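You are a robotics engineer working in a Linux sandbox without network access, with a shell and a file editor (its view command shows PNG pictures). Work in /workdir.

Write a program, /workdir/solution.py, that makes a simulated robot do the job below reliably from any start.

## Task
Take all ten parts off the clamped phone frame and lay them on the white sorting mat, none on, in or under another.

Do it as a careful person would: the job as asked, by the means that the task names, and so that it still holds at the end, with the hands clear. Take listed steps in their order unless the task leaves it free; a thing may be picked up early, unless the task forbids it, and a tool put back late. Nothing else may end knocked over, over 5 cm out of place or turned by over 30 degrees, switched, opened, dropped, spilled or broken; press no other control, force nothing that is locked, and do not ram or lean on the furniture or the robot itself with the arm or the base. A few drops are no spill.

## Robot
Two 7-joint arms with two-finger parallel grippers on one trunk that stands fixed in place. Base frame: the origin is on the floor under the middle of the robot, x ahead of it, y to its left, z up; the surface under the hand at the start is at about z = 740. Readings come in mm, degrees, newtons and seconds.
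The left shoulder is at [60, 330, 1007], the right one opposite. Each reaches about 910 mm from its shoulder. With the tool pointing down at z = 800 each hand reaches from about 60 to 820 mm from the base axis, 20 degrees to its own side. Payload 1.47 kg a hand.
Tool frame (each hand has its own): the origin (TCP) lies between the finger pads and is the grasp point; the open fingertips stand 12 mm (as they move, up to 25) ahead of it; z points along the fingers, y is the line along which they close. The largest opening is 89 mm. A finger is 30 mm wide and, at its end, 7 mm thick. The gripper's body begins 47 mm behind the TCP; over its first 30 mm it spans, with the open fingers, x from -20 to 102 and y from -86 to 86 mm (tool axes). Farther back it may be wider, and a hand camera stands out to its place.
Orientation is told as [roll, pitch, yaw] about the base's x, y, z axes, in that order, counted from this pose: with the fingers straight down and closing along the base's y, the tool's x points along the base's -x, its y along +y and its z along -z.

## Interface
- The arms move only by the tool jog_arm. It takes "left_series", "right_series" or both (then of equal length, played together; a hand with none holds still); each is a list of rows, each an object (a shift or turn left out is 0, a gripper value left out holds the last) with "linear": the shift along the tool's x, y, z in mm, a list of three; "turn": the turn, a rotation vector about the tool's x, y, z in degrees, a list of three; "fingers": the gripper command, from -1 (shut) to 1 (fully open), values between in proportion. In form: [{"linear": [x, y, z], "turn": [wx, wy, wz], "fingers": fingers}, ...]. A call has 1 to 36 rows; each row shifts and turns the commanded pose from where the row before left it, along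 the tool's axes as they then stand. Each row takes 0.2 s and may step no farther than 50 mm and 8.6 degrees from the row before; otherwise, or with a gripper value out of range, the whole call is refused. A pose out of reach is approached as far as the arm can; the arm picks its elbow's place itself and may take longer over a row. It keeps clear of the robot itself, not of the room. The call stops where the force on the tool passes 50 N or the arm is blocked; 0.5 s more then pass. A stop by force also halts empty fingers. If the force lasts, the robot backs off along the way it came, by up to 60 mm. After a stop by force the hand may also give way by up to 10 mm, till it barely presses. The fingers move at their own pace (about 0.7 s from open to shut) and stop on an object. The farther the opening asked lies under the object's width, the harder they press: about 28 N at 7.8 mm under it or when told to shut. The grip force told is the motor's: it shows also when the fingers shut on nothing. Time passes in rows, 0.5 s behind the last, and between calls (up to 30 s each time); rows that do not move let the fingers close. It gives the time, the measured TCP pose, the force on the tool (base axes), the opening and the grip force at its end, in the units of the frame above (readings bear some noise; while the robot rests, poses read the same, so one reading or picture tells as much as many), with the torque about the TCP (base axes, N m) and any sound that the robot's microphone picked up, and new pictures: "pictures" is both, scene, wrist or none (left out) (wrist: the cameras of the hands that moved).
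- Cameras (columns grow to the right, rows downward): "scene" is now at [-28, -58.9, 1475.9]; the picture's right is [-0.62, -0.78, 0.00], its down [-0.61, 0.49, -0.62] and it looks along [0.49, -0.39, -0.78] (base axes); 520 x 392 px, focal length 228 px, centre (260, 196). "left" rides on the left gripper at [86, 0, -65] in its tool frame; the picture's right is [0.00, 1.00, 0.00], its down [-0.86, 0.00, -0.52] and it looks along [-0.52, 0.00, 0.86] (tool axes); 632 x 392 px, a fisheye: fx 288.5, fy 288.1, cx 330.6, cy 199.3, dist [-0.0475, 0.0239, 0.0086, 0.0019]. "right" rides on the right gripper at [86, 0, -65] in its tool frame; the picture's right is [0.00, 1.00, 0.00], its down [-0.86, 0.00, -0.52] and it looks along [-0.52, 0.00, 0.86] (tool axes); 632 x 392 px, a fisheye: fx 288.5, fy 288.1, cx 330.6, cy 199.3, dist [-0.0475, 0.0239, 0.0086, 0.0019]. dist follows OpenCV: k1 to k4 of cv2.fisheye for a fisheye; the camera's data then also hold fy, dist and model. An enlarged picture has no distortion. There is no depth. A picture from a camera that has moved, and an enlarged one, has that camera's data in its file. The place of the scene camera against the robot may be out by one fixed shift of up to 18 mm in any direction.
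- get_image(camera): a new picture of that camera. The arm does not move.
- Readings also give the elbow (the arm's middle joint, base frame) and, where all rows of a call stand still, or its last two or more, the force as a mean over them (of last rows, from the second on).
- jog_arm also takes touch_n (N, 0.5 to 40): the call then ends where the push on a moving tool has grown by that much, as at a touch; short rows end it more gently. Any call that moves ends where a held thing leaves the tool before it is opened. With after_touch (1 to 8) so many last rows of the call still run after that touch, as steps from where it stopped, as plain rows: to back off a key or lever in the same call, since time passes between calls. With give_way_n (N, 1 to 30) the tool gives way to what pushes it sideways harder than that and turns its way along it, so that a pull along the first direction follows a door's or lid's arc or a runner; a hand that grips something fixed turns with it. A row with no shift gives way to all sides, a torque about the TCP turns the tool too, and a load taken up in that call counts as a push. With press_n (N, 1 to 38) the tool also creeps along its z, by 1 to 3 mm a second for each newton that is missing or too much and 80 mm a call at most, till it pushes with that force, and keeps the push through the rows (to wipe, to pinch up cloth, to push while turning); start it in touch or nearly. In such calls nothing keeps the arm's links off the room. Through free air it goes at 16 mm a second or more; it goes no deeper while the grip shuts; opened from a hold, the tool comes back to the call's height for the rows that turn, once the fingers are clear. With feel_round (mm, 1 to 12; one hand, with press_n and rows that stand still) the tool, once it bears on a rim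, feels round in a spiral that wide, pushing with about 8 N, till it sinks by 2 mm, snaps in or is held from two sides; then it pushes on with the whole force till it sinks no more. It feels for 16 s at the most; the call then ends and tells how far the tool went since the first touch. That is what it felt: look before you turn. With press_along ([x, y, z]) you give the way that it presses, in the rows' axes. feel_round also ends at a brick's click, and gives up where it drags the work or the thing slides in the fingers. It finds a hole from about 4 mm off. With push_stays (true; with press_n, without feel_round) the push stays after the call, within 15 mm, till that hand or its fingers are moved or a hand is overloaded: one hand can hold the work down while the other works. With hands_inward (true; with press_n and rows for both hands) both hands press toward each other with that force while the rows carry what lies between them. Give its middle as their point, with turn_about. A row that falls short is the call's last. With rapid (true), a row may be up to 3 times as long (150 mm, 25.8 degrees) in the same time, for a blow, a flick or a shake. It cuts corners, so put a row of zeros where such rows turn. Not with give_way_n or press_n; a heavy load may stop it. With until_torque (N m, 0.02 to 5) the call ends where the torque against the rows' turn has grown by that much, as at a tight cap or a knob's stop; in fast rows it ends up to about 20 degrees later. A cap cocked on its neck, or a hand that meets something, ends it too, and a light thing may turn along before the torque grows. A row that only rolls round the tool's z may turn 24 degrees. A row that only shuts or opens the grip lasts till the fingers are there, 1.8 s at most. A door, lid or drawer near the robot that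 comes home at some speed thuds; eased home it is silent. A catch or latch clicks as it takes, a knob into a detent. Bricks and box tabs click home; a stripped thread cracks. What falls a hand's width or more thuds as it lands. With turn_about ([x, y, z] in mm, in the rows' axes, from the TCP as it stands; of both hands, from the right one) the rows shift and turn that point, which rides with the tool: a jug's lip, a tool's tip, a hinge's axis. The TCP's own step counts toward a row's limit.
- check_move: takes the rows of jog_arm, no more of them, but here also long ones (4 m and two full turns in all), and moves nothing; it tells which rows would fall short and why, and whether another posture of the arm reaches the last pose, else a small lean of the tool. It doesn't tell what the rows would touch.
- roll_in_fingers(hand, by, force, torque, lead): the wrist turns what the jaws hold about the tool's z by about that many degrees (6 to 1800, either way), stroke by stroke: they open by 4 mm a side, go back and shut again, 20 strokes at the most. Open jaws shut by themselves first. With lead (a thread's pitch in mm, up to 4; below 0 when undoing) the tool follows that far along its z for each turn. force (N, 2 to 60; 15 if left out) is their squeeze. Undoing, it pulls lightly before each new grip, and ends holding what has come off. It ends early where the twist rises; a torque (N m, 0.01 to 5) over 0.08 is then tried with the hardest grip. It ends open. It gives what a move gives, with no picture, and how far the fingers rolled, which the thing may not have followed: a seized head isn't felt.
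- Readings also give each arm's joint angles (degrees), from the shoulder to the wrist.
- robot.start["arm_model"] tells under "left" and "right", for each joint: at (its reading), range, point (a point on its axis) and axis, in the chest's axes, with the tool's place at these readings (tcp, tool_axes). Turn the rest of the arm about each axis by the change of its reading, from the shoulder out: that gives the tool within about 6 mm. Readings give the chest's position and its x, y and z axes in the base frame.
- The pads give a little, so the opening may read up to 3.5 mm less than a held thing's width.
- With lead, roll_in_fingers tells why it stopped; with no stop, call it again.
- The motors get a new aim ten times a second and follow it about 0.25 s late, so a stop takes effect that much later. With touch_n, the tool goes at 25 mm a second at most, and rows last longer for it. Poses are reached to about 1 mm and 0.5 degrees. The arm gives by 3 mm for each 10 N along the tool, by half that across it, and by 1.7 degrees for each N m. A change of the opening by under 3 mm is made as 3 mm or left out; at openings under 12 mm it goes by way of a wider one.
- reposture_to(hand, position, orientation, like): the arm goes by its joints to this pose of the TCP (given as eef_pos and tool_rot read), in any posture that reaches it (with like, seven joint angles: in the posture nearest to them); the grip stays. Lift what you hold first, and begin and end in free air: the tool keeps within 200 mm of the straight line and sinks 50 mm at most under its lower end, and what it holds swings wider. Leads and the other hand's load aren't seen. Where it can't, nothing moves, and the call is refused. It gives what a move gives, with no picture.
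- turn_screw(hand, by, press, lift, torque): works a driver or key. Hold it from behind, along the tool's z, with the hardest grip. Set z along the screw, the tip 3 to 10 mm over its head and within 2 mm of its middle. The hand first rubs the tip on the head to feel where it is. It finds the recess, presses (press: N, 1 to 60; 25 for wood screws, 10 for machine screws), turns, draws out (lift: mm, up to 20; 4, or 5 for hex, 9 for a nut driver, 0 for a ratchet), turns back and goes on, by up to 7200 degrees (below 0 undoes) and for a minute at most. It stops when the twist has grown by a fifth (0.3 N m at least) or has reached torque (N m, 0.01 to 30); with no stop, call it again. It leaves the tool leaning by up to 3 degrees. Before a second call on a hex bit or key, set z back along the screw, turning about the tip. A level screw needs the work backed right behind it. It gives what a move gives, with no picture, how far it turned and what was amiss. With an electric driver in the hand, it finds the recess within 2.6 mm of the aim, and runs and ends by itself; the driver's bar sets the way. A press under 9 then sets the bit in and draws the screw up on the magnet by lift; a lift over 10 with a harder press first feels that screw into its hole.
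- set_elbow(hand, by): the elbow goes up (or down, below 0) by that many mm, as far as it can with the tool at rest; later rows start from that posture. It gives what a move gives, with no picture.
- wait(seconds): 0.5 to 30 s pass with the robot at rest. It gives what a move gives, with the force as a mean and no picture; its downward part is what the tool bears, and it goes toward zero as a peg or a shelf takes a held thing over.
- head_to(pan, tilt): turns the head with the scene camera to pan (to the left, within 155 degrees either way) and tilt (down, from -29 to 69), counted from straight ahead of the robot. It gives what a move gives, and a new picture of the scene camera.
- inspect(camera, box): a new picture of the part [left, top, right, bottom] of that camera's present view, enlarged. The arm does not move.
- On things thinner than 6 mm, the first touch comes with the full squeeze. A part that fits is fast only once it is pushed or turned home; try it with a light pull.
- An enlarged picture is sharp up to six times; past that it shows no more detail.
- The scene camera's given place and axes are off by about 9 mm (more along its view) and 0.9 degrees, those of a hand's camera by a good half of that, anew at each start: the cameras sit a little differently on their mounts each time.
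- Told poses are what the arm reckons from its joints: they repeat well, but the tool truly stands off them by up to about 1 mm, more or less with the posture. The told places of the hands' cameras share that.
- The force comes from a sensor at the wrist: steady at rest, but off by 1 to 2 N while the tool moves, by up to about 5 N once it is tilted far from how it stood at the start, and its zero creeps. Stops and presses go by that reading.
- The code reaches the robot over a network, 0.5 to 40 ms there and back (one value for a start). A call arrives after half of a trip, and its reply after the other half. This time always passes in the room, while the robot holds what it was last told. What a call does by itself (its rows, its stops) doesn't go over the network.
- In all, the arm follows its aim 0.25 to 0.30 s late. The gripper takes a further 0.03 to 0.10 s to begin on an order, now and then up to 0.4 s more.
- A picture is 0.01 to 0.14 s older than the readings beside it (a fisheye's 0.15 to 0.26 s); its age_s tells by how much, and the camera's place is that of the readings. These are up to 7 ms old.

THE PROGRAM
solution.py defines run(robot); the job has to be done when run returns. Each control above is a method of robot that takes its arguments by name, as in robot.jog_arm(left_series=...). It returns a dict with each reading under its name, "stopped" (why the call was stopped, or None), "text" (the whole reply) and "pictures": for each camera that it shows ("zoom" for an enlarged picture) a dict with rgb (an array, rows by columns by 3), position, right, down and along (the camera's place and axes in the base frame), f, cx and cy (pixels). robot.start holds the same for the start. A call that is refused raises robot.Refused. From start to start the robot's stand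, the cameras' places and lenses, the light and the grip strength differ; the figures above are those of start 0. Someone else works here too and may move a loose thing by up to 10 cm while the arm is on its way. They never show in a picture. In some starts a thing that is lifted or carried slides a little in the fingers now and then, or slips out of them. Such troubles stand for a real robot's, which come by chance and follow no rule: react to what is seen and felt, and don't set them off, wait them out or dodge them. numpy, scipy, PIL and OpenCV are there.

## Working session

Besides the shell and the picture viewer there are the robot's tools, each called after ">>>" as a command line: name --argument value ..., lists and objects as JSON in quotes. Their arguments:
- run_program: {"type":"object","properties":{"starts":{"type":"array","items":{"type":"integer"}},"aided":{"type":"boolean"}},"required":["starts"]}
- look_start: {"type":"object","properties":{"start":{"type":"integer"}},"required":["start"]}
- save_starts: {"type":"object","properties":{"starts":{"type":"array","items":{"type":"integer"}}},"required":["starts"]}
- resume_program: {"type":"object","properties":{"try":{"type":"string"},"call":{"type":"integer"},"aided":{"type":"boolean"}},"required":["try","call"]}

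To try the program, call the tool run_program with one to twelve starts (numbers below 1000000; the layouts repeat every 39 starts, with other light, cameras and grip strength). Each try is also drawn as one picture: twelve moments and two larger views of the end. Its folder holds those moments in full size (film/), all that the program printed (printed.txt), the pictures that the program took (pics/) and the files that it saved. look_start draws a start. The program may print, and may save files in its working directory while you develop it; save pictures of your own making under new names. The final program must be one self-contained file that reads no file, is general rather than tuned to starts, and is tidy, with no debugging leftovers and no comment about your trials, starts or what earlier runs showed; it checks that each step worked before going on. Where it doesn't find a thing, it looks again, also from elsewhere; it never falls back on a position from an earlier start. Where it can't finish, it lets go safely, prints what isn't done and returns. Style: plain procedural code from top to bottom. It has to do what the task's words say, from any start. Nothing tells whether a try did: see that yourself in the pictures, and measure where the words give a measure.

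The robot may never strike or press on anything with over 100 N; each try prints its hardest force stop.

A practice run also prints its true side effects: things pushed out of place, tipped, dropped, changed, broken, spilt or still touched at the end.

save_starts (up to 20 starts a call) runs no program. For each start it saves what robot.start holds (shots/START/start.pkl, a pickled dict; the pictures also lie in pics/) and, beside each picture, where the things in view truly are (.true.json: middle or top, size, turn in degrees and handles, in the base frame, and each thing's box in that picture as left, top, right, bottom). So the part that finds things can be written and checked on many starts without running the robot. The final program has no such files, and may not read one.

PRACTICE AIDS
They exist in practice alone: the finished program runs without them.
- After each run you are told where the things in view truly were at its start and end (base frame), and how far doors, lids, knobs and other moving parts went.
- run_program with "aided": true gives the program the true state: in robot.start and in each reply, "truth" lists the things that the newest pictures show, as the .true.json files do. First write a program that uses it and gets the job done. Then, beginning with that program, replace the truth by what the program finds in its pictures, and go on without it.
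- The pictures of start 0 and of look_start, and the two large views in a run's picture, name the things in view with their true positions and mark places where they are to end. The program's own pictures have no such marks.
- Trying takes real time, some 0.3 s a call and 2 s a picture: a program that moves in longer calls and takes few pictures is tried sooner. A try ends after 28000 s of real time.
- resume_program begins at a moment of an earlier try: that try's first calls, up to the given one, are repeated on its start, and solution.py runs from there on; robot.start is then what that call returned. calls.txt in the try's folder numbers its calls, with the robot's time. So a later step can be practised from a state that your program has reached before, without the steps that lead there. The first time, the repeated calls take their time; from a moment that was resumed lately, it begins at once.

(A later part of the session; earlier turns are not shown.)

>>> run_program --starts '[8,9]'

```text
start 8: the program ran to its end; ended at 56 s after 31 calls; force stops 0; side effects: none; picture: runs/026_start8/film.png
truly, at the start (base frame, mm): white sorting mat top [514.0, -550.0, 740.0], turned 90.0 degrees; blue charging board middle [536.0, -188.0, 764.0], turned -90.0 degrees; vibration motor middle [502.0, -188.0, 764.0], turned -90.0 degrees; green main board middle [529.0, -286.0, 764.0], turned -90.0 degrees; earpiece middle [529.0, -317.0, 764.0], turned -90.0 degrees; small camera module middle [508.0, -317.0, 765.0], turned -90.0 degrees; large camera module middle [551.0, -317.0, 765.0], turned -90.0 degrees; black pouch battery middle [529.0, -233.0, 764.0], turned -90.0 degrees; orange ribbon connector middle [522.0, -239.0, 768.0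], turned -90.0 degrees; loudspeaker module middle [545.0, -188.0, 768.0], turned -90.0 degrees; antenna cover middle [546.0, -286.0, 768.0], turned -90.0 degrees; clamped phone frame middle [529.0, -250.0, 755.0], turned -90.0 degrees; blue work board middle [524.0, -250.0, 743.0], turned -90.0 degrees
truly, at the end (base frame, mm): white sorting mat top [514.0, -550.0, 740.0], turned 90.0 degrees; blue charging board middle [536.0, -188.0, 764.0], turned -90.0 degrees; vibration motor middle [502.0, -188.0, 764.0], turned -90.0 degrees; green main board middle [529.0, -286.0, 764.0], turned -90.0 degrees; earpiece middle [529.0, -317.0, 764.0], turned -90.0 degrees; small camera module middle [508.0, -317.0, 765.0], turned -90.0 degrees; large camera module middle [551.0, -317.0, 765.0], turned -90.0 degrees; black pouch battery middle [529.0, -233.0, 764.0], turned -90.0 degrees; orange ribbon connector middle [522.0, -239.0, 768.0], turned -90.0 degrees; loudspeaker module middle [545.0, -188.0, 768.0], turned -90.0 degrees; antenna cover middle [546.0, -286.0, 768.0], turned -90.0 degrees
Nothing done: the frame or the mat was not found.
 66s

start 9: the program ran to its end; ended at 1027 s after 608 calls; force stops 0; side effects: none; picture: runs/026_start9/film.png
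truly, at the start (base frame, mm): white sorting mat top [788.0, -61.0, 740.0], turned 135.0 degrees; blue charging board middle [547.0, 211.0, 764.0], turned -45.0 degrees; vibration motor middle [523.0, 187.0, 764.0], turned -45.0 degrees; green main board middle [612.0, 136.0, 764.0], turned -45.0 degrees; earpiece middle [634.0, 115.0, 764.0], turned -45.0 degrees; small camera module middle [619.0, 100.0, 765.0], turned -45.0 degrees; large camera module middle [649.0, 130.0, 765.0], turned -45.0 degrees; black pouch battery middle [574.0, 174.0, 764.0], turned -45.0 degrees; orange ribbon connector middle [573.0, 165.0, 768.0], turned -45.0 degrees; loudspeaker module middle [554.0, 217.0, 768.0], turned -45.0 degrees; antenna cover middle [624.0, 148.0, 768.0], turned -45.0 degrees; clamped phone frame middle [586.0, 162.0, 755.0], turned -45.0 degrees; blue work board middle [583.0, 158.0, 743.0], turned -45.0 degrees
truly, at the end (base frame, mm): white sorting mat top [788.0, -61.0, 740.0], turned 135.0 degrees; blue charging board middle [547.0, 210.0, 764.0], turned -45.0 degrees; vibration motor middle [725.0, -134.0, 742.0], turned -163.0 degrees; green main board middle [610.0, 135.0, 766.0], turned -38.0 degrees; earpiece middle [775.0, -128.0, 742.0], turned -45.0 degrees; small camera module middle [633.0, 82.0, 766.0], turned 129.0 degrees; large camera module middle [753.0, -162.0, 744.0], turned -135.0 degrees; black pouch battery middle [573.0, 173.0, 764.0], turned -45.0 degrees; orange ribbon connector middle [577.0, 162.0, 768.0], turned -45.0 degrees; loudspeaker module middle [594.0, 157.0, 771.0], turned -41.0 degrees; antenna cover middle [792.0, -191.0, 742.0], turned 45.0 degrees; clamped phone frame middle [585.0, 161.0, 755.0], turned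 -45.0 degrees; blue work board middle [583.0, 158.0, 743.0], turned -45.0 degrees
['loudspeaker', 'ribbon connector', 'battery', 'main board', 'charging board', 'small camera']
locate:louds+ locate:anten+ locate:vibra+ locate:large+ locate:small locate:small locate:earpi+ locate:small 1140s
```

```bash
cd /workdir; grep -v "jog\|view" runs/026_start8/log.txt | cut -c1-150 | tail -32; echo; grep -h "PLAN\|FIT\|LET GO\|False\|locate" runs/026_start9/log.txt | cut -c1-190
```

```text
   26    fit frame 11 d [ 0.27 -0.16 -0.14] [-0.43 -1.45  0.18] mount [0. 0. 0.] [0. 0. 0.] s0.30
   26    fit frame 11 d [ 0.28 -0.75  0.42] [ 0.53 -0.84 -0.17] mount [0. 0. 0.] [0. 0. 0.] s0.23
   26    fit frame 11 d [-0.26  0.04 -0.62] [ 0.7  -0.41 -0.49] mount [0. 0. 0.] [0. 0. 0.] s0.21
   26    fit frame 11 d [-0.64 -0.19  0.23] [-0.41  0.21  0.05] mount [0. 0. 0.] [0. 0. 0.] s0.18
   26    fit frame 11 d [-0.65 -0.45 -0.26] [0.08 0.13 0.13] mount [0. 0. 0.] [0. 0. 0.] s0.15
   32    fit frame 11 d [ 0.72  0.48 -1.44] [ 0.35 -0.37  0.1 ] mount [0. 0. 0.] [0. 0. 0.] s0.56
   32    fit frame 11 d [0.71 0.56 0.03] [-0.29 -0.26 -0.01] mount [0. 0. 0.] [0. 0. 0.] s0.30
   32    fit frame 11 d [-1.14 -1.37 -2.  ] [-0.11  0.51  0.47] mount [0. 0. 0.] [0. 0. 0.] s0.25
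   32    fit frame 11 d [-2.5  -1.85 -4.02] [-0.66  0.96 -0.02] mount [0. 0. 0.] [0. 0. 0.] s0.29
   32    fit frame 11 d [-0.16 -0.89 -2.47] [-0.86 -0.64  0.43] mount [0. 0. 0.] [0. 0. 0.] s0.22
   32    fit frame 11 d [-0.    0.2   0.39] [ 0.39  0.74 -0.15] mount [0. 0. 0.] [0. 0. 0.] s0.19
   38    fit frame 11 d [ 0.51  0.17 -0.8 ] [ 0.98  0.25 -0.01] mount [0. 0. 0.] [0. 0. 0.] s0.65
   38    fit frame 11 d [ 0.43  0.23 -1.3 ] [0.75 0.25 0.06] mount [0. 0. 0.] [0. 0. 0.] s0.31
   38    fit frame 11 d [-0.57  0.07  0.05] [-0.26  0.05 -0.39] mount [0. 0. 0.] [0. 0. 0.] s0.21
   38    fit frame 11 d [-0.59 -0.03 -0.33] [-0.21  0.15  0.45] mount [0. 0. 0.] [0. 0. 0.] s0.16
   38    fit frame 11 d [-0.11 -0.35 -2.18] [-0.9  -0.33 -0.79] mount [0. 0. 0.] [0. 0. 0.] s0.18
   38    fit frame 11 d [-0.62 -0.29 -0.6 ] [-0.11  0.36 -0.27] mount [0. 0. 0.] [0. 0. 0.] s0.15
   38    fit frame 11 d [-0.05 -0.08  0.  ] [ 0.    0.   -0.04] mount [-3.28  5.01  2.84] [-0.57  0.33 -0.  ] s0.60
   44    sheet board [ 522.78 -249.92  740.  ] 0.98
   44    fit board 1 d [1.32 0.61 0.  ] [ 0.    0.   -0.06] mount [-3.28  5.01  2.84] [-0.57  0.33 -0.  ] s0.83
   44    fit board 1 d [0.02 1.79 0.  ] [ 0.    0.   -0.46] mount [-3.28  5.01  2.84] [-0.57  0.33 -0.  ] s0.03
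   44    sheet mat [  40.78 -263.92  740.  ] 0.58
   52    sheet board [ 534.78 -253.92  740.  ] 0.38
   52    sheet mat [ 514.78 -505.92  740.  ] 0.35
   56    sheet board [ 536.78 -253.92  740.  ] 0.36
   56    sheet mat [ 516.78 -549.92  740.  ] 0.62
   61    sheet board [ 522.78 -253.92  740.  ] 0.95
   61    fit board 1 d [0.76 4.94 0.  ] [ 0.    0.   -0.11] mount [-3.28  5.01  2.84] [-0.57  0.33 -0.  ] s0.83
   61    fit board 1 d [-0.04  1.98  0.  ] [ 0.    0.   -0.49] mount [-3.28  5.01  2.84] [-0.57  0.33 -0.  ] s0.01
   61    sheet mat [ 556.78 -631.92  740.  ] 0.35
   66    sheet board [ 967.55 -661.15  740.  ] 0.55
   66    sheet mat [ 514.78 -507.92  740.  ] 0.36

   55 PLAN loudspeaker seat m6.0 ov4.0 slack3.0 bears1 w17.0 (0, 0, 15) y [1. 0. 0.] tcp [-62.    18.53  54.92] spot [ 387.34 -102.79    0.  ]
   76   LET GO loudspeaker u 28
  106   FIT loudspeaker score 0.37 merit 0.22 at [11.57  1.42 30.37] world [595.72 155.64 770.37] up [-0.   -0.06  1.  ] yaw -43 views [12, 13, 14]
  126   FIT loudspeaker score 0.16 merit 0.13 at [-62.24  14.4   28.28] world [552.7  217.   768.28] up [-0.14  0.02 -0.99] yaw 136 views [15, 16, 17]
  144   FIT loudspeaker score 0.12 merit 0.08 at [33.24 -4.84 30.42] world [606.61 135.89 770.42] up [ 0.   -0.02 -1.  ] yaw -139 views [18, 19, 20]
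  163   FIT loudspeaker score 0.12 merit 0.02 at [-10.63   5.36  30.43] world [582.8  174.13 770.43] up [ 0.02 -0.06 -1.  ] yaw 48 views [21, 22, 23]
  163   locate loudspeaker True
  164 PLAN antenna cover seat m2.7 ov4.7 slack0.6 bears0 w32.0 (0, 0, 15) y [1. 0. 0.] tcp [36.   27.72 53.17] spot [ 371.48 -103.48    0.  ]
  193   LET GO antenna cover u 138
  230   FIT antenna cover score 0.41 merit 0.27 at [117.22 -12.77  14.41] world [660.16  70.76 754.41] up [-0.4   0.05  0.92] yaw -48 views [27, 28, 29]
  230   locate antenna cover True
  231 PLAN antenna cover loose m4.9 ov5.0 slack3.0 bears0 w26.1 (0, 1, -22) y [-0.09 -0.99 -0.09] tcp [127.4  -15.76  37.78] spot [ 395.27 -104.05    1.91]
  284 PLAN vibration motor seat m3.3 ov2.9 slack1.2 bears1 w10.0 (0, 0, 22) y [1. 0. 0.] tcp [-62.   -22.87  51.43] spot [363.43 -63.92   0.  ]
  310   LET GO vibration motor u 48
  337   FIT vibration motor score 0.54 merit 0.25 at [ 24.74 -35.39  26.72] world [578.12 119.4  766.72] up [0.04 0.14 0.99] yaw -16 views [36, 37, 38]
  337   locate vibration motor True
  341 PLAN vibration motor loose m5.2 ov4.3 slack3.0 bears1 w10.0 (60, 1, 8) y [ 1.   -0.   -0.03] tcp [ 25.44 -47.64  49.62] spot [ 307.86 -108.62    0.63]
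  386 PLAN large camera seat m2.3 ov2.7 slack3.0 bears1 w13.2 (0, 0, 40) y [ 1.   -0.   -0.04] tcp [68.29 17.34 54.11] spot [395.61 -52.24   0.  ]
  404   LET GO large camera u 126
  432   FIT large camera score 0.41 merit 0.27 at [134.1  -11.72   9.88] world [672.17  58.7  749.88] up [0.02 0.   1.  ] yaw 64 views [45, 46, 47]
  432   locate large camera True
  433 PLAN large camera loose m6.5 ov4.8 slack3.0 bears1 w13.0 (0, 1, -8) y [ 0.94  0.33 -0.  ] tcp [135.2  -14.83  33.09] spot [ 347.89 -109.01    0.04]
  474 PLAN small camera seat m3.7 ov5.2 slack1.2 bears1 w9.0 (0, 1, -30) y [-0. -1.  0.] tcp [ 67.95 -21.    50.85] spot [395.66 -52.82   0.16]
  494   LET GO small camera u 98
  523   FIT small camera score 0.28 merit 0.11 at [ 89.12 -21.15  26.1 ] world [633.74  82.89 766.1 ] up [ 0.05  0.02 -1.  ] yaw 128 views [54, 55, 56]
  540   FIT small camera score 0.15 merit 0.13 at [ 89.35 -21.18  25.94] world [633.88  82.7  765.94] up [ 0.02  0.03 -1.  ] yaw 129 views [57, 58, 59]
  558   FIT small camera score 0.10 merit -0.02 at [ 75.31 -17.93  28.48] world [626.31  94.96 768.48] up [ 0.84  0.36 -0.41] yaw 176 views [60, 61, 62]
  575   FIT small camera score 0.10 merit -0.01 at [ 66.4  -25.43  25.52] world [614.71  96.02 765.52] up [ 0.99  0.12 -0.03] yaw -63 views [63, 64, 65]
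  618   FIT small camera score 0.28 merit 0.11 at [ 89.38 -21.27  25.86] world [633.84  82.62 765.86] up [-0.01  0.03 -1.  ] yaw 129 views [70, 71, 72]
  635   FIT small camera score 0.24 merit -0.00 at [94.98 -1.48 24.88] world [651.84  92.56 764.88] up [-0.07  0.85  0.53] yaw -128 views [73, 74, 75]
  653   FIT small camera score 0.21 merit -0.01 at [95.18 -1.12 23.65] world [652.24  92.68 763.65] up [ 0.02  1.   -0.  ] yaw -133 views [76, 77, 78]
  673   FIT small camera score 0.21 merit -0.03 at [ 303.63 -117.19    3.99] world [ 716.48 -137.1   743.99] up [-1.    0.01 -0.01] yaw 158 views [79, 80, 81]
  690   FIT small camera score 0.19 merit 0.03 at [ 347.76 -107.26    8.54] world [ 754.59 -161.46  748.54] up [-0.   -0.04  1.  ] yaw 145 views [82, 83, 84]
  707   FIT small camera score 0.19 merit 0.08 at [ 32.72 -27.83  30.79] world [589.31 118.26 770.79] up [0.06 1.   0.05] yaw -37 views [85, 86, 87]
  707   locate small camera False
  708 PLAN earpiece seat m3.4 ov3.5 slack3.0 bears1 w13.2 (0, 1, -22) y [-0.   -1.   -0.04] tcp [71.6  -1.21 51.48] spot [354.96 -68.2    0.  ]
  732   LET GO earpiece u 142
  757   FIT small camera score 0.27 merit 0.11 at [ 89.08 -21.4   25.95] world [633.75  82.86 765.95] up [ 0.04  0.02 -1.  ] yaw 129 views [91, 92, 93]
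  774   FIT small camera score 0.25 merit 0.05 at [166.86  -3.89   2.91] world [700.88  39.85 742.91] up [-0.03  0.01  1.  ] yaw -65 views [94, 95, 96]
  789   FIT small camera score 0.25 merit 0.08 at [166.72  -3.93   3.44] world [700.76  39.92 743.44] up [-0.03 -0.18  0.98] yaw -65 views [97, 98, 99]
  805   FIT small camera score 0.20 merit 0.08 at [ 38.44 -27.36  31.16] world [593.91 114.69 771.16] up [ 0.99 -0.11  0.05] yaw 119 views [100, 101, 102]
  842   FIT small camera score 0.27 merit 0.04 at [95.34  1.29 26.27] world [654.29  94.36 766.27] up [0.86 0.01 0.52] yaw -46 views [107, 108, 109]
  857   FIT small camera score 0.27 merit 0.11 at [ 89.07 -21.69  26.13] world [633.53  82.66 766.13] up [ 0.01 -0.   -1.  ] yaw 129 views [110, 111, 112]
  872   FIT small camera score 0.25 merit 0.08 at [166.96  -3.99   3.75] world [700.88  39.72 743.75] up [-0.06  0.    1.  ] yaw -66 views [113, 114, 115]
  889   FIT small camera score 0.25 merit 0.07 at [166.83  -3.8    3.55] world [700.93  39.94 743.55] up [-0.02 -0.02  1.  ] yaw -67 views [116, 117, 118]
  903   FIT small camera score 0.21 merit 0.04 at [ 32.85 -33.35  25.46] world [585.72 114.45 765.46] up [-0.95 -0.02 -0.32] yaw -119 views [119, 120, 121]
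  917   FIT small camera score 0.21 merit 0.03 at [94.77  1.37 26.18] world [653.94  94.82 766.18] up [-0.09 -0.93  0.36] yaw 47 views [122, 123, 124]
  917   locate small camera False
  934   FIT earpiece score 0.41 merit 0.26 at [167.56  -2.09   2.42] world [702.65  40.63 742.42] up [ 0.02 -0.    1.  ] yaw -66 views [125, 126, 127]
  934   locate earpiece True
  935 PLAN earpiece loose m6.2 ov4.6 slack3.0 bears1 w9.0 (0, 0, 15) y [ 0.94 -0.35 -0.  ] tcp [168.63   0.76  28.14] spot [338.95 -68.24   0.18]
  982   FIT small camera score 0.27 merit 0.11 at [ 89.23 -21.69  25.98] world [633.65  82.55 765.98] up [ 0.03  0.02 -1.  ] yaw 129 views [131, 132, 133]
  996   FIT small camera score 0.15 merit 0.06 at [341.2  -68.01   7.46] world [ 777.85 -129.2   747.46] up [ 0.99  0.01 -0.17] yaw -46 views [134, 135, 136]
 1008   FIT small camera score 0.12 merit 0.03 at [ 22.16 -38.98  25.6 ] world [574.2  118.09 765.6 ] up [ 0.92  0.26 -0.29] yaw 88 views [137, 138, 139]
 1024   FIT small camera score 0.11 merit -0.02 at [ 78.1  -17.69  26.22] world [628.67  93.28 766.22] up [ 0.03  0.99 -0.17] yaw 46 views [140, 141, 142]
 1061   FIT small camera score 0.27 merit 0.02 at [95.3   1.37 25.15] world [654.31  94.44 765.15] up [ 0.8  -0.29  0.52] yaw -2 views [147, 148, 149]
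 1078   FIT small camera score 0.27 merit 0.11 at [ 89.12 -21.53  25.66] world [633.68  82.74 765.66] up [-0.03 -0.04 -1.  ] yaw -52 views [150, 151, 152]
 1094   FIT small camera score 0.22 merit -0.02 at [105.81   1.03  20.96] world [661.47  86.73 760.96] up [ 0.99 -0.16  0.03] yaw -146 views [153, 154, 155]
 1110   FIT small camera score 0.21 merit -0.02 at [ 307.59 -108.95    5.99] world [ 725.1  -134.08  745.99] up [-0.23  0.11 -0.97] yaw -71 views [156, 157, 158]
 1125   FIT small camera score 0.21 merit 0.06 at [ 32.15 -36.16  25.62] world [583.23 112.98 765.62] up [-0.03 -0.99  0.1 ] yaw 135 views [159, 160, 161]
 1140   FIT small camera score 0.18 merit 0.04 at [ 347.78 -107.56    8.13] world [ 754.35 -161.69  748.13] up [-0.06 -0.05  1.  ] yaw -38 views [162, 163, 164]
 1140   locate small camera False
```

```bash
cd /workdir && ls && wc -l src/*.py && cat dev/build.sh && cat src/a_geometry.py src/b_shapes.py
```

```text
__pycache__
body.py
dev
lib0.py
mont.py
pics
runs
shots
solution.py
src
start0
survey.py
survey2.py
v
   68 src/a_geometry.py
  115 src/b_shapes.py
  154 src/c_motion.py
  162 src/d_vision.py
  192 src/e_plan.py
  152 src/f_survey.py
  194 src/g_search.py
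  133 src/h_work.py
 1170 total
#!/bin/sh
# dev build: sh dev/build.sh [extra tail]; final build: sh dev/build.sh final
cd /workdir
if [ "$1" = final ]; then cat src/*.py > solution.py; else cat src/*.py dev/tail.py $1 > solution.py; fi
python -m py_compile solution.py && wc -l solution.py
"""Take the ten parts off the clamped phone frame and lay them apart on the white mat."""
from itertools import product

import cv2
import numpy as np
from scipy.ndimage import minimum_filter1d
from scipy.optimize import least_squares
from scipy.spatial.transform import Rotation

BENCH_Z = 740.0
UP = np.array([0.0, 0.0, 1.0])
TOOL_DOWN = np.diag([-1.0, 1.0, -1.0])
FULL_OPENING = 88.9
FINGER_THICKNESS = 7.2
TIP_ROUNDING = 2.0
MOST_TRIES = 12


# ---------------------------------------------------------------- poses

def turn(vector):
    """Rotation matrices from rotation vectors in degrees."""
    return Rotation.from_rotvec(np.asarray(vector, float), degrees=True).as_matrix()


def turn_vector(matrix):
    return Rotation.from_matrix(matrix).as_rotvec(degrees=True)


def spin(angle):
    return turn([0.0, 0.0, angle])


def unit(vector):
    return vector / np.maximum(np.linalg.norm(vector, axis=-1, keepdims=True), 1e-9)


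def make_pose(axes, origin):
    pose = np.eye(4)
    pose[:3, :3] = axes
    pose[:3, 3] = origin
    return pose


def shifted(pose, shift):
    return make_pose(pose[:3, :3], pose[:3, 3] + shift)


def nudge(change, pivot):
    """The motion that turns about the pivot by change[3:] and shifts by change[:3]."""
    axes = turn(change[3:])
    return make_pose(axes, pivot - axes @ pivot + change[:3])


def to_world(pose, points):
    return np.asarray(points, float) @ pose[:3, :3].T + pose[:3, 3]


def to_local(pose, points):
    return (np.asarray(points, float) - pose[:3, 3]) @ pose[:3, :3]


def heading(vector):
    return np.degrees(np.arctan2(vector[1], vector[0]))


def wrap(angle):
    return (angle + 180.0) % 360.0 - 180.0


# ---------------------------------------------------------------- what the things look like

def block(x0, x1, y0, y1, z0, z1, colour, corner=0.0):
    """An upright prism with rounded corners; with no height it is a printed mark."""
    angles = np.radians(np.add.outer([0, 90, 180, 270], np.linspace(0, 90, 4)))
    hubs = np.array([[x1, y1], [x0, y1], [x0, y0], [x1, y0]]) - corner * np.array([[1, 1], [-1, 1], [-1, -1], [1, -1]])
    outline = (hubs[:, None] + corner * np.stack([np.cos(angles), np.sin(angles)], -1)).reshape(-1, 2)
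    outline = outline[np.linalg.norm(outline - np.roll(outline, -1, 0), axis=1) > 1e-3]
    sides = unit(np.roll(outline, -1, 0) - outline) @ [[0, -1, 0], [1, 0, 0]]
    top, bottom = (np.c_[outline, np.full(len(outline), z)] for z in (z1, z0))
    return {"top": top, "bottom": bottom, "solid": z1 > z0, "colour": colour, "corner": corner,
            "box": np.array([[x0, y0, z0], [x1, y1, z1]], float), "normals": np.vstack([UP, -UP, sides]),
            "offsets": np.r_[z1, -z0, np.sum(sides * top, axis=1)]}


def disc(x, y, radius, z0, z1, colour):
    return block(x - radius, x + radius, y - radius, y + radius, z0, z1, colour, radius)


def edge_samples(blocks, spacing):
    """Points on the edges of the blocks, and the edges' directions there."""
    points, directions = [], []
    for piece in blocks:
        top, bottom = piece["top"], piece["bottom"]
        edges = list(zip(top, np.roll(top, -1, 0)))
        if piece["solid"]:
            edges += zip(bottom, np.roll(bottom, -1, 0))
            edges += zip(bottom, top) if not piece["corner"] else []
        travelled = 0.0
        for a, b in edges:
            length = np.linalg.norm(b - a)
            count = int((travelled + length) / spacing + 0.5) - int(travelled / spacing + 0.5)
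            travelled += length
            points += [a + (b - a) * (k + 0.5) / count for k in range(count)]
            directions += [(b - a) / length] * count
    return np.array(points), np.array(directions)


def make_thing(name, blocks, spacing, pose):
    points, directions = edge_samples(blocks, spacing)
    corners = np.vstack([piece[level] for piece in blocks if piece["solid"] or len(blocks) == 1
                         for level in ("top", "bottom")])
    return {"name": name, "blocks": blocks, "points": points, "directions": directions, "pose": pose,
            "corners": corners, "box": np.array([corners.min(0), corners.max(0)])}


def outline_of(thing):
    return to_world(thing["pose"], thing["corners"])


def middle_of(thing):
    return to_world(thing["pose"], thing["box"].mean(0))


# Each part, from the top down: its seat in the frame (along, across, underside above the bench) and its blocks.
PARTS = {
    "loudspeaker": ((-62, 16, 25.8), [
        block(-8.5, 8.5, -14, 14, 0, 4.8, "black"), block(-5.8, 5.8, -10.2, 10.2, 5.1, 5.1, "metal")]),
    "ribbon connector": ((-11, -7, 25.8), [
        block(-55.5, -44.5, -5.5, 5.5, 0, 3, "metal"), block(44.5, 55.5, -5.5, 5.5, 0, 3, "metal"),
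        block(-44.5, 44.5, -5, 5, 2, 2.7, "orange")]),
    "antenna cover": ((36, 17, 25.8), [
        block(-16, 16, -13, 13, 0, 4, "black"), block(-13.9, -12, -7.8, 8.9, 4.1, 4.1, "yellow"),
        block(-12, 2.2, 7, 8.9, 4.1, 4.1, "yellow"), block(2.2, 4.1, -0.9, 8.9, 4.1, 4.1, "yellow"),
        block(4.1, 12.9, -0.9, 1, 4.1, 4.1, "yellow")]),
    "battery": ((-17, 0, 21.6), [
        block(-28, 28, -31, 31, 0, 5, "black"), block(22.4, 27.5, -29.7, 29.7, 5.4, 5.4, "yellow"),
        block(-23.8, 2.9, -26.2, -14.1, 5.6, 5.6, "metal")]),
    "main board": ((36, 0, 22.8), [
        block(-17, 17, -30, 30, 0, 1.2, "green"), block(-16.5, 16.5, -28.5, -13.8, 1.2, 3, "metal"),
        block(-16.5, 16.5, 3, 28.8, 1.2, 3, "metal"), block(-2.5, 8.5, -12.5, -1.5, 1.2, 3, "black")]),
    "charging board": ((-62, 7, 22.8), [
        block(-9, 9, -23, 23, 0, 1.2, "blue"), block(-8.6, 8.6, -6, 22, 1.2, 3, "metal"),
        block(-4.5, 6.5, -19.5, -8.5, 1.2, 3, "black")]),
    "vibration motor": ((-62, -27, 21.6), [
        disc(0, 0, 5, 0, 4.2, "metal"), disc(0, 0, 4, 4.3, 4.3, "red")]),
    "large camera": ((67, 22, 21.6), [
        block(-6.5, 6.5, -6.5, 6.5, 0, 6, "metal"), disc(0, 0, 5.4, 6, 7.7, "black"),
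        disc(0, 0, 2.6, 8, 8, "blue")]),
    "small camera": ((67, -21, 21.6), [
        block(-4.5, 4.5, -4.5, 4.5, 0, 4.5, "metal"), disc(0, 0, 3.7, 4.5, 6.1, "black"),
        disc(0, 0, 1.9, 6.4, 6.4, "blue")]),
    "earpiece": ((67, 0, 21.6), [
        block(-4.5, 4.5, -6.5, 6.5, 0, 4.5, "black"), block(-3.2, 3.2, -4.8, 4.8, 4.7, 4.7, "metal")]),
}
FRAME = [block(-108, 108, -54, 54, 6, 16, "black", 6), block(-79, 79, -39, 39, 16, 21.6, "metal", 8),
         block(-76, 76, 37, 39, 21.6, 24, "black"), block(-76, 76, -39, -37, 21.6, 24, "black"),
         block(77, 79, -36, 36, 21.6, 24, "black"), block(-79, -77, -36, 36, 21.6, 24, "black"),
         block(80.3, 91.4, -23, 23, 16, 23, "metal"), block(-91.4, -80.3, -23, 23, 16, 23, "metal"),
         disc(97, 0, 4, 16, 20.2, "metal"), disc(-97, 0, 4, 16, 20.2, "metal")]
BOARD = [block(-135, 135, -85, 85, 0, 6, "blue", 10)]
BENCH = [block(-900, 900, -900, 900, -20, 0, "metal")]
MAT = [block(-135, 135, -130, 130, 0, 0, "white", 10)]


def bracket_blocks():
    """The low brackets at the corners of the seats in the frame's floor."""
    blocks = []
    for (x, y, z), pieces in PARTS.values():
        half = pieces[0]["box"][1, :2]
        arm = np.clip(0.3 * half.min(), 2.5, 8.0)
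        for way in ([1, 1], [1, -1], [-1, 1], [-1, -1]) if z < 24 else ():
            for inward in ([arm, -0.5], [-0.5, arm]):
                low, high = np.sort([x, y] + np.array([half - inward, half + 1.3]) * way, axis=0)
                blocks.append(block(low[0], high[0], low[1], high[1], 21.6, z + 1.1, "metal"))
    return blocks


def finger_blocks(opening):
    """The two fingers and their knuckles, in the tool's frame."""
    tip = tip_length(opening)
    return [block(-15, 15, *sorted([way * opening / 2, way * (opening / 2 + thickness)]), -50, tip - back, "black")
            for way in (-1, 1) for thickness, back in ((7.2, 0), (15, 15), (45, 30))]
```

```bash
cd /workdir && cat src/c_motion.py src/d_vision.py
```

```text
# ---------------------------------------------------------------- moving the arm

def read_tool(reading, hand="right"):
    axes = Rotation.from_euler("xyz", reading[hand + "_tool_rot"], degrees=True).as_matrix()
    return make_pose(axes @ TOOL_DOWN, reading[hand + "_eef_pos"])


def tip_length(opening):
    """How far the fingertips stand ahead of the TCP; they swing on 55 mm links."""
    return np.sqrt(55.0 ** 2 - (opening / 2 - 9.0) ** 2) - 29.7


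def finger_command(opening):
    return -1.0 if opening <= 0 else float(min((opening + 0.3) / (FULL_OPENING / 2) - 1, 1.0))


def tool_axes(yaw, lean):
    """Tool axes from a yaw and a lean, which is a level rotation vector."""
    return turn(lean) @ spin(yaw) @ TOOL_DOWN


def yaw_and_lean(axes):
    pointing = axes[:, 2]
    lean = unit(np.cross(-UP, pointing)) * np.degrees(np.arccos(np.clip(-pointing[2], -1, 1)))
    return heading((turn(-lean) @ axes @ TOOL_DOWN)[:, 0]), lean


def outward(job, point):
    """The level direction from the right shoulder to a point."""
    return unit((np.asarray(point, float) - job["shoulder"]) * [1, 1, 0])


def arm_strain(job, axes, origins):
    """0 where the right arm holds these tool poses at ease, rising to 1 at its limits."""
    pointing = axes[:, 2]
    hub = np.atleast_2d(origins) - 247.0 * pointing - job["shoulder"]
    offset = unit(hub - np.outer(hub @ pointing, pointing))
    wrist = hub - 76.0 * offset
    span = np.linalg.norm(wrist, axis=1)
    along = unit(wrist)
    rise = unit(UP - along[:, 2:] * along)
    near = np.clip((span ** 2 + 297.7 ** 2 - 351.2 ** 2) / (2 * span), -297.7, 297.7)
    elbow = along * near[:, None] + rise * np.sqrt(297.7 ** 2 - near ** 2)[:, None]
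    forearm = unit(wrist - elbow)
    bend = np.degrees(np.arctan2(np.sum(forearm * offset, axis=1), forearm @ pointing)) + 12.7
    roll = np.degrees(np.arccos(np.clip(offset @ axes[:, 0], -1, 1)))
    return np.maximum.reduce([(span - 615.0) / 26.0, (230.0 - span) / 60.0, (40.0 - bend) / 22.0,
                              (roll - 105.0) / 35.0, np.zeros(len(span))])


def note_reply(job, reply):
    job["reading"] = reply
    job["tool"] = read_tool(reply)
    job["opening"] = reply["right_width"]


def path_to(job, goal, step, level=False):
    """Poses from the commanded one to the goal, turning the way that the wrist has room for.

    With level, the lean turns along with the hand, so that what it holds stays level.
    """
    start = job["command"]
    yaw, lean = yaw_and_lean(start[:3, :3])
    goal_yaw, goal_lean = yaw_and_lean(goal[:3, :3])
    swing = wrap(heading(outward(job, goal[:3, 3])) - heading(outward(job, start[:3, 3])))
    wrist = job["reading"]["right_joint angles"][6] + swing
    change = wrap(goal_yaw - yaw)
    if abs(change) > 25:
        change = min((change - 360, change, change + 360), key=lambda way: abs(wrist - way))
    shift, tilt = goal[:3, 3] - start[:3, 3], spin(-change * level) @ goal_lean - lean
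    count = int(max(np.linalg.norm(shift) / step, np.hypot(change, np.linalg.norm(tilt)) / 7.0)) + 1
    return [make_pose(tool_axes(yaw + change * s, spin(change * level * s) @ (lean + tilt * s)), start[:3, 3] + shift * s)
            for s in np.arange(1, count + 1) / count]


def follow(job, path, opening=None, **options):
    """Jog the right hand through the poses; tells why it stopped early, or None."""
    for first in range(0, len(path), 36):
        poses, rows = [job["command"]], []
        for goal in path[first:first + 36]:
            linear = np.round(to_local(poses[-1], goal[:3, 3]), 1)
            angles = np.round(turn_vector(poses[-1][:3, :3].T @ goal[:3, :3]), 1)
            rows.append({"linear": linear.tolist(), "turn": angles.tolist()})
            poses.append(poses[-1] @ make_pose(turn(angles), linear))
        if opening is not None:
            rows[0]["fingers"] = finger_command(opening)
        reply = job["robot"].jog_arm(right_series=rows, **options)
        note_reply(job, reply)
        stopped = reply["stopped"] or ("out of reach" if "out of reach" in reply["text"] else None)
        miss = job["tool"][:3, 3] - poses[-1][:3, 3]
        twist = turn_vector(job["tool"][:3, :3] @ poses[-1][:3, :3].T)
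        if stopped or np.linalg.norm(miss) > 6 or np.linalg.norm(twist) > 3:
            job["command"] = job["tool"]
        elif np.linalg.norm(reply["right_force"]) > 2:
            job["command"] = poses[-1]
        else:
            job["command"] = make_pose(turn(0.3 * twist) @ poses[-1][:3, :3], poses[-1][:3, 3] + 0.3 * miss)
        if stopped:
            return stopped
    return None


def move(job, goal, step=40.0, level=False, **options):
    return follow(job, path_to(job, goal, step, level), **options)


def set_opening(job, opening):
    note_reply(job, job["robot"].jog_arm(right_series=[{"fingers": finger_command(opening)}]))


def backed(tool, distance):
    return shifted(tool, -distance * tool[:3, 2])


def above_things(job, tool):
    """The pose drawn back along the fingers till it clears everything on the bench."""
    return backed(tool, max(job["bench"]["pose"][2, 3] + 80 - tool[2, 3], 0) / -tool[2, 2])


def travel(job, goal, opening):
    """Take the empty hand to the goal through free air, and let it come to rest."""
    clear = above_things(job, job["command"])
    if clear[2, 3] > job["command"][2, 3] + 3:
        move(job, clear, 12)
    stopped = move(job, goal, opening=opening)
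    if job["reading"]["right_elbow"][2] < job["shoulder"][2] + 20:
        note_reply(job, job["robot"].set_elbow(hand="right", by=200))
    note_reply(job, job["robot"].wait(seconds=0.6))
    return stopped


def settle(job, goal, tolerance):
    """Go to the goal, and take out what the readings show of a sideways miss."""
    stopped = move(job, goal, 10, touch_n=6)
    for _ in range(4):
        miss = to_local(job["tool"], goal[:3, 3])
        if stopped or abs(miss[1]) < tolerance and abs(miss[0]) < 0.8:
            break
        stopped = move(job, shifted(job["command"], 0.8 * job["tool"][:3, :3] @ miss))
    return stopped


def swing_left_arm_aside(job):
    """Turn the left arm about its shoulder, out of the right arm's way."""
    tool = read_tool(job["reading"], "left")
    shoulder = job["shoulder"] * [1, -1, 1]
    angle = 25 - heading(tool[:3, 3] - shoulder)
    if angle > 1:
        count = int(angle / 4) + 1
        stride = np.linalg.inv(tool) @ nudge([0, 0, 0, 0, 0, angle / count], shoulder) @ tool
        row = {"linear": stride[:3, 3].tolist(), "turn": turn_vector(stride[:3, :3]).tolist()}
        job["robot"].jog_arm(left_series=[row] * count)


# ---------------------------------------------------------------- fitting shapes to pictures

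def make_view(picture):
    axes = np.column_stack([picture["right"], picture["down"], picture["along"]])
    shades = cv2.GaussianBlur(np.log(picture["rgb"].astype(np.float32) + 30), (0, 0), 0.8)
    return {"camera": make_pose(axes, picture["position"]), "shades": shades, "hand": [],
            "focal": np.array([picture["f"], picture.get("fy", picture["f"])]),
            "centre": np.array([picture["cx"], picture["cy"]]), "fisheye": picture.get("dist")}


def project(view, mount, points):
    """Pixels of points; mount is how the camera truly sits against its told place."""
    seen = to_local(view["camera"] @ mount, points)
    if view["fisheye"] is None:
        return view["centre"] + view["focal"] * seen[..., :2] / np.maximum(seen[..., 2:], 1.0)
    angle = np.arccos(unit(seen)[..., 2:])
    bent = angle * np.polyval([*view["fisheye"][::-1], 1.0], angle ** 2)
    return view["centre"] + view["focal"] * unit(seen[..., :2]) * bent


def sample(image, pixels):
    flat = pixels.reshape(-1, 2).astype(np.float32)
    grid = np.resize(flat, (len(flat) // 1024 + 1, 1024, 2))
    values = cv2.remap(image, grid, None, cv2.INTER_LINEAR, borderMode=cv2.BORDER_REPLICATE)
    return values.reshape(grid.shape[0] * 1024, -1)[:len(flat)].reshape(*pixels.shape[:-1], values[0, 0].size)


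def in_picture(view, pixels):
    return np.all((pixels > 3) & (pixels < np.array(view["shades"].shape[1::-1]) - 4), axis=-1)


def crossing(piece, starts, rays, shrink=0.0):
    """Where along each ray it enters and leaves a block."""
    rate = rays @ piece["normals"].T + 1e-9
    share = (piece["offsets"] - shrink - starts @ piece["normals"].T) / rate
    return np.where(rate < 0, share, -np.inf).max(-1), np.where(rate > 0, share, np.inf).min(-1)


def hidden(things, eye, points):
    """Which points have one of the things between them and the eye."""
    covered = np.zeros(len(points), bool)
    for thing in things:
        starts = to_local(thing["pose"], points)
        for piece in thing["blocks"]:
            if piece["solid"]:
                enter, leave = crossing(piece, starts, to_local(thing["pose"], eye) - starts, 0.05)
                covered |= enter.clip(0) < leave.clip(None, 1)
    return covered


def find_edges(view, mount, points, directions, reach):
    """For each point, the way across its edge, the likeliest edge pixel that way, and its weight."""
    pixels = project(view, mount, points)
    along = unit(project(view, mount, points + directions) - pixels)
    across = along[:, ::-1] * [1, -1]
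    steps = np.arange(-reach - 2, reach + 2.5)
    line = pixels[:, None] + steps[:, None] * across[:, None]
    profile = sum(sample(view["shades"], line + side * along[:, None]) for side in (-1.5, 0, 1.5)) / 3
    slope = np.linalg.norm(profile[:, 2:] - profile[:, :-2], axis=2)
    before, middle, after = slope[:, :-2], slope[:, 1:-1], slope[:, 2:]
    offset = steps[2:-2] + np.clip(0.5 * (after - before) / np.maximum(2 * middle - before - after, 1e-6), -0.5, 0.5)
    merit = (middle >= before) * (middle > after) * np.exp(-(offset / reach) ** 2) / (1 + (0.15 / (middle + 1e-6)) ** 2)
    best = np.arange(len(points)), merit.argmax(1)
    return across, pixels + offset[best][:, None] * across, merit[best]


def fit_edges(views, mount, group, others, freedom, reaches, mount_freedom=(0,) * 6):
    """Move a group of things as one, and the camera on its mount, till their edges lie on those in the views.

    The freedoms are the likely errors of shift and turn; reaches are the pixels searched, round by round.
    Gives the group's motion, the mount, and the share of the edges that the views bear out.
    """
    spread = np.r_[freedom, mount_freedom].astype(float)
    free = np.flatnonzero(spread)
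    pivot = middle_of(group[0])
    points = np.vstack([to_world(thing["pose"], thing["points"]) for thing in group])
    directions = np.vstack([thing["directions"] @ thing["pose"][:3, :3].T for thing in group])
    seen = [in_picture(view, project(view, mount, points))
            & ~hidden([*group, *others, *view["hand"]], (view["camera"] @ mount)[:3, 3], points) for view in views]

    def state(change):
        return nudge(change[:6], pivot), nudge(change[6:], np.zeros(3)) @ mount

    def misses(change):
        motion, eye = state(change)
        return np.concatenate([np.sum((project(view, eye, to_world(motion, points[keep])) - edge) * across, axis=1)
                               for view, keep, (across, edge, _) in zip(views, seen, found)])

    change = np.zeros(12)
    for reach in reaches:
        motion, eye = state(change)
        found = [find_edges(view, eye, to_world(motion, points[keep]), directions[keep] @ motion[:3, :3].T, reach)
                 for view, keep in zip(views, seen)]
        merit = np.concatenate([weight for _, _, weight in found])
        miss = misses(change)
        slopes = np.column_stack([(misses(change + 0.1 * np.eye(12)[k]) - miss) / 0.1 for k in free])
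        step = np.zeros(len(free))
        for width in (1.0, 0.6, 0.4, 0.4):
            weights = merit / (1 + ((miss + slopes @ step) / (width * reach)) ** 2) ** 2 / reach ** 2
            step = -np.linalg.solve(slopes.T * weights @ slopes + np.diag(spread[free] ** -2),
                                    slopes.T @ (weights * miss) + change[free] / spread[free] ** 2)
        change[free] += step
    return *state(change), np.sum(merit * np.exp(-(misses(change) / 1.5) ** 2)) / max(len(merit), 20)


def level_grid(centre, radius, step):
    """Points of a level square round the centre; columns run along x, rows along y."""
    ticks = np.arange(-int(radius / step), int(radius / step) + 1) * step
    return np.asarray(centre, float) + np.stack([*np.meshgrid(ticks, ticks), np.zeros((len(ticks),) * 2)], -1)


def find_sheet(view, mount, sheet, tint, centre, radius):
    """The patch on the bench that stands out in a tint and is most like the sheet: its pose and the likeness."""
    step, size = 4.0, np.ptp(sheet["box"], axis=0)[:2]
    grid = level_grid(centre, radius, step)
    pixels = project(view, mount, grid)
    shown = in_picture(view, pixels)
    strength = sample(view["shades"], pixels) @ tint
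    best = None, 0.0
    for level in np.linspace(*np.percentile(strength[shown], [40, 99.9]), 30) if shown.any() else ():
        patches = cv2.morphologyEx(((strength > level) & shown).astype(np.uint8), cv2.MORPH_OPEN, np.ones((3, 3)))
        for contour in cv2.findContours(patches, cv2.RETR_EXTERNAL, cv2.CHAIN_APPROX_SIMPLE)[0]:
            middle, sides, angle = cv2.minAreaRect(contour)
            ratios = np.sort(sides)[::-1] * step / size + 1e-6
            likeness = cv2.contourArea(contour) / max(np.prod(sides), 1) * np.prod(np.minimum(ratios, 1 / ratios))
            if likeness > best[1]:
                best = make_pose(spin(angle + 90 * (sides[1] > sides[0])), grid[0, 0] + step * np.r_[middle, 0]), likeness
    return best


def edge_field(view, mount, grid):
    """How strongly, and which way, the view's edges run when it is laid on a level plane."""
    pixels = project(view, mount, grid)
    down, right = np.gradient(sample(view["shades"], pixels), axis=(0, 1))
    xx, yy, xy = (np.sum(product, axis=2) for product in (right * right, down * down, right * down))
    faint = 0.04 * max(grid[0, 1, 0] - grid[0, 0, 0], 0.7)
    field = np.dstack([xx - yy, 2 * xy]) * (in_picture(view, pixels) / (xx + yy + faint ** 2))[..., None]
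    return cv2.GaussianBlur(field.astype(np.float32), (0, 0), 0.8)


def match_from_above(field, grid, group, pivot, lowest):
    """Places on the grid, best first, where the group's upper edges match the field: score, place and turn of the pivot."""
    step = grid[0, 1, 0] - grid[0, 0, 0]
    points = np.vstack([to_world(thing["pose"], thing["points"]) for thing in group])
    directions = np.vstack([thing["directions"] @ thing["pose"][:3, :3].T for thing in group])
    upper = (points[:, 2] > lowest) & (np.abs(directions[:, 2]) < 0.5) & ~hidden(group, pivot + 1e4 * UP, points)
    offsets = (points[upper] - pivot) * [1, 1, 0] / step
    size = int(np.linalg.norm(offsets, axis=1).max()) + 1
    field = np.pad(field, ((size, size), (size, size), (0, 0)))
    best, yaws = np.zeros((2, *grid.shape[:2]), np.float32)
    for yaw in range(0, 360, 3 if size > 20 else 10):
        columns, rows = (offsets @ spin(yaw).T + size).round().astype(int).T[:2]
        doubled = 2 * np.radians(heading(directions[upper].T) + yaw + 90)
        template = np.zeros((2 * size + 1, 2 * size + 1, 2), np.float32)
        template[rows, columns] = np.c_[np.cos(doubled), np.sin(doubled)]
        score = cv2.matchTemplate(field, template, cv2.TM_CCORR) / len(offsets)
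        yaws[score > best] = yaw
        best = np.maximum(best, score)
    peaks = np.argwhere((best > 0.02) & (best == cv2.dilate(best, np.ones((15, 15)))))
    return sorted(((best[k], grid[k], yaws[k]) for k in map(tuple, peaks)), key=lambda peak: -peak[0])[:4]
```

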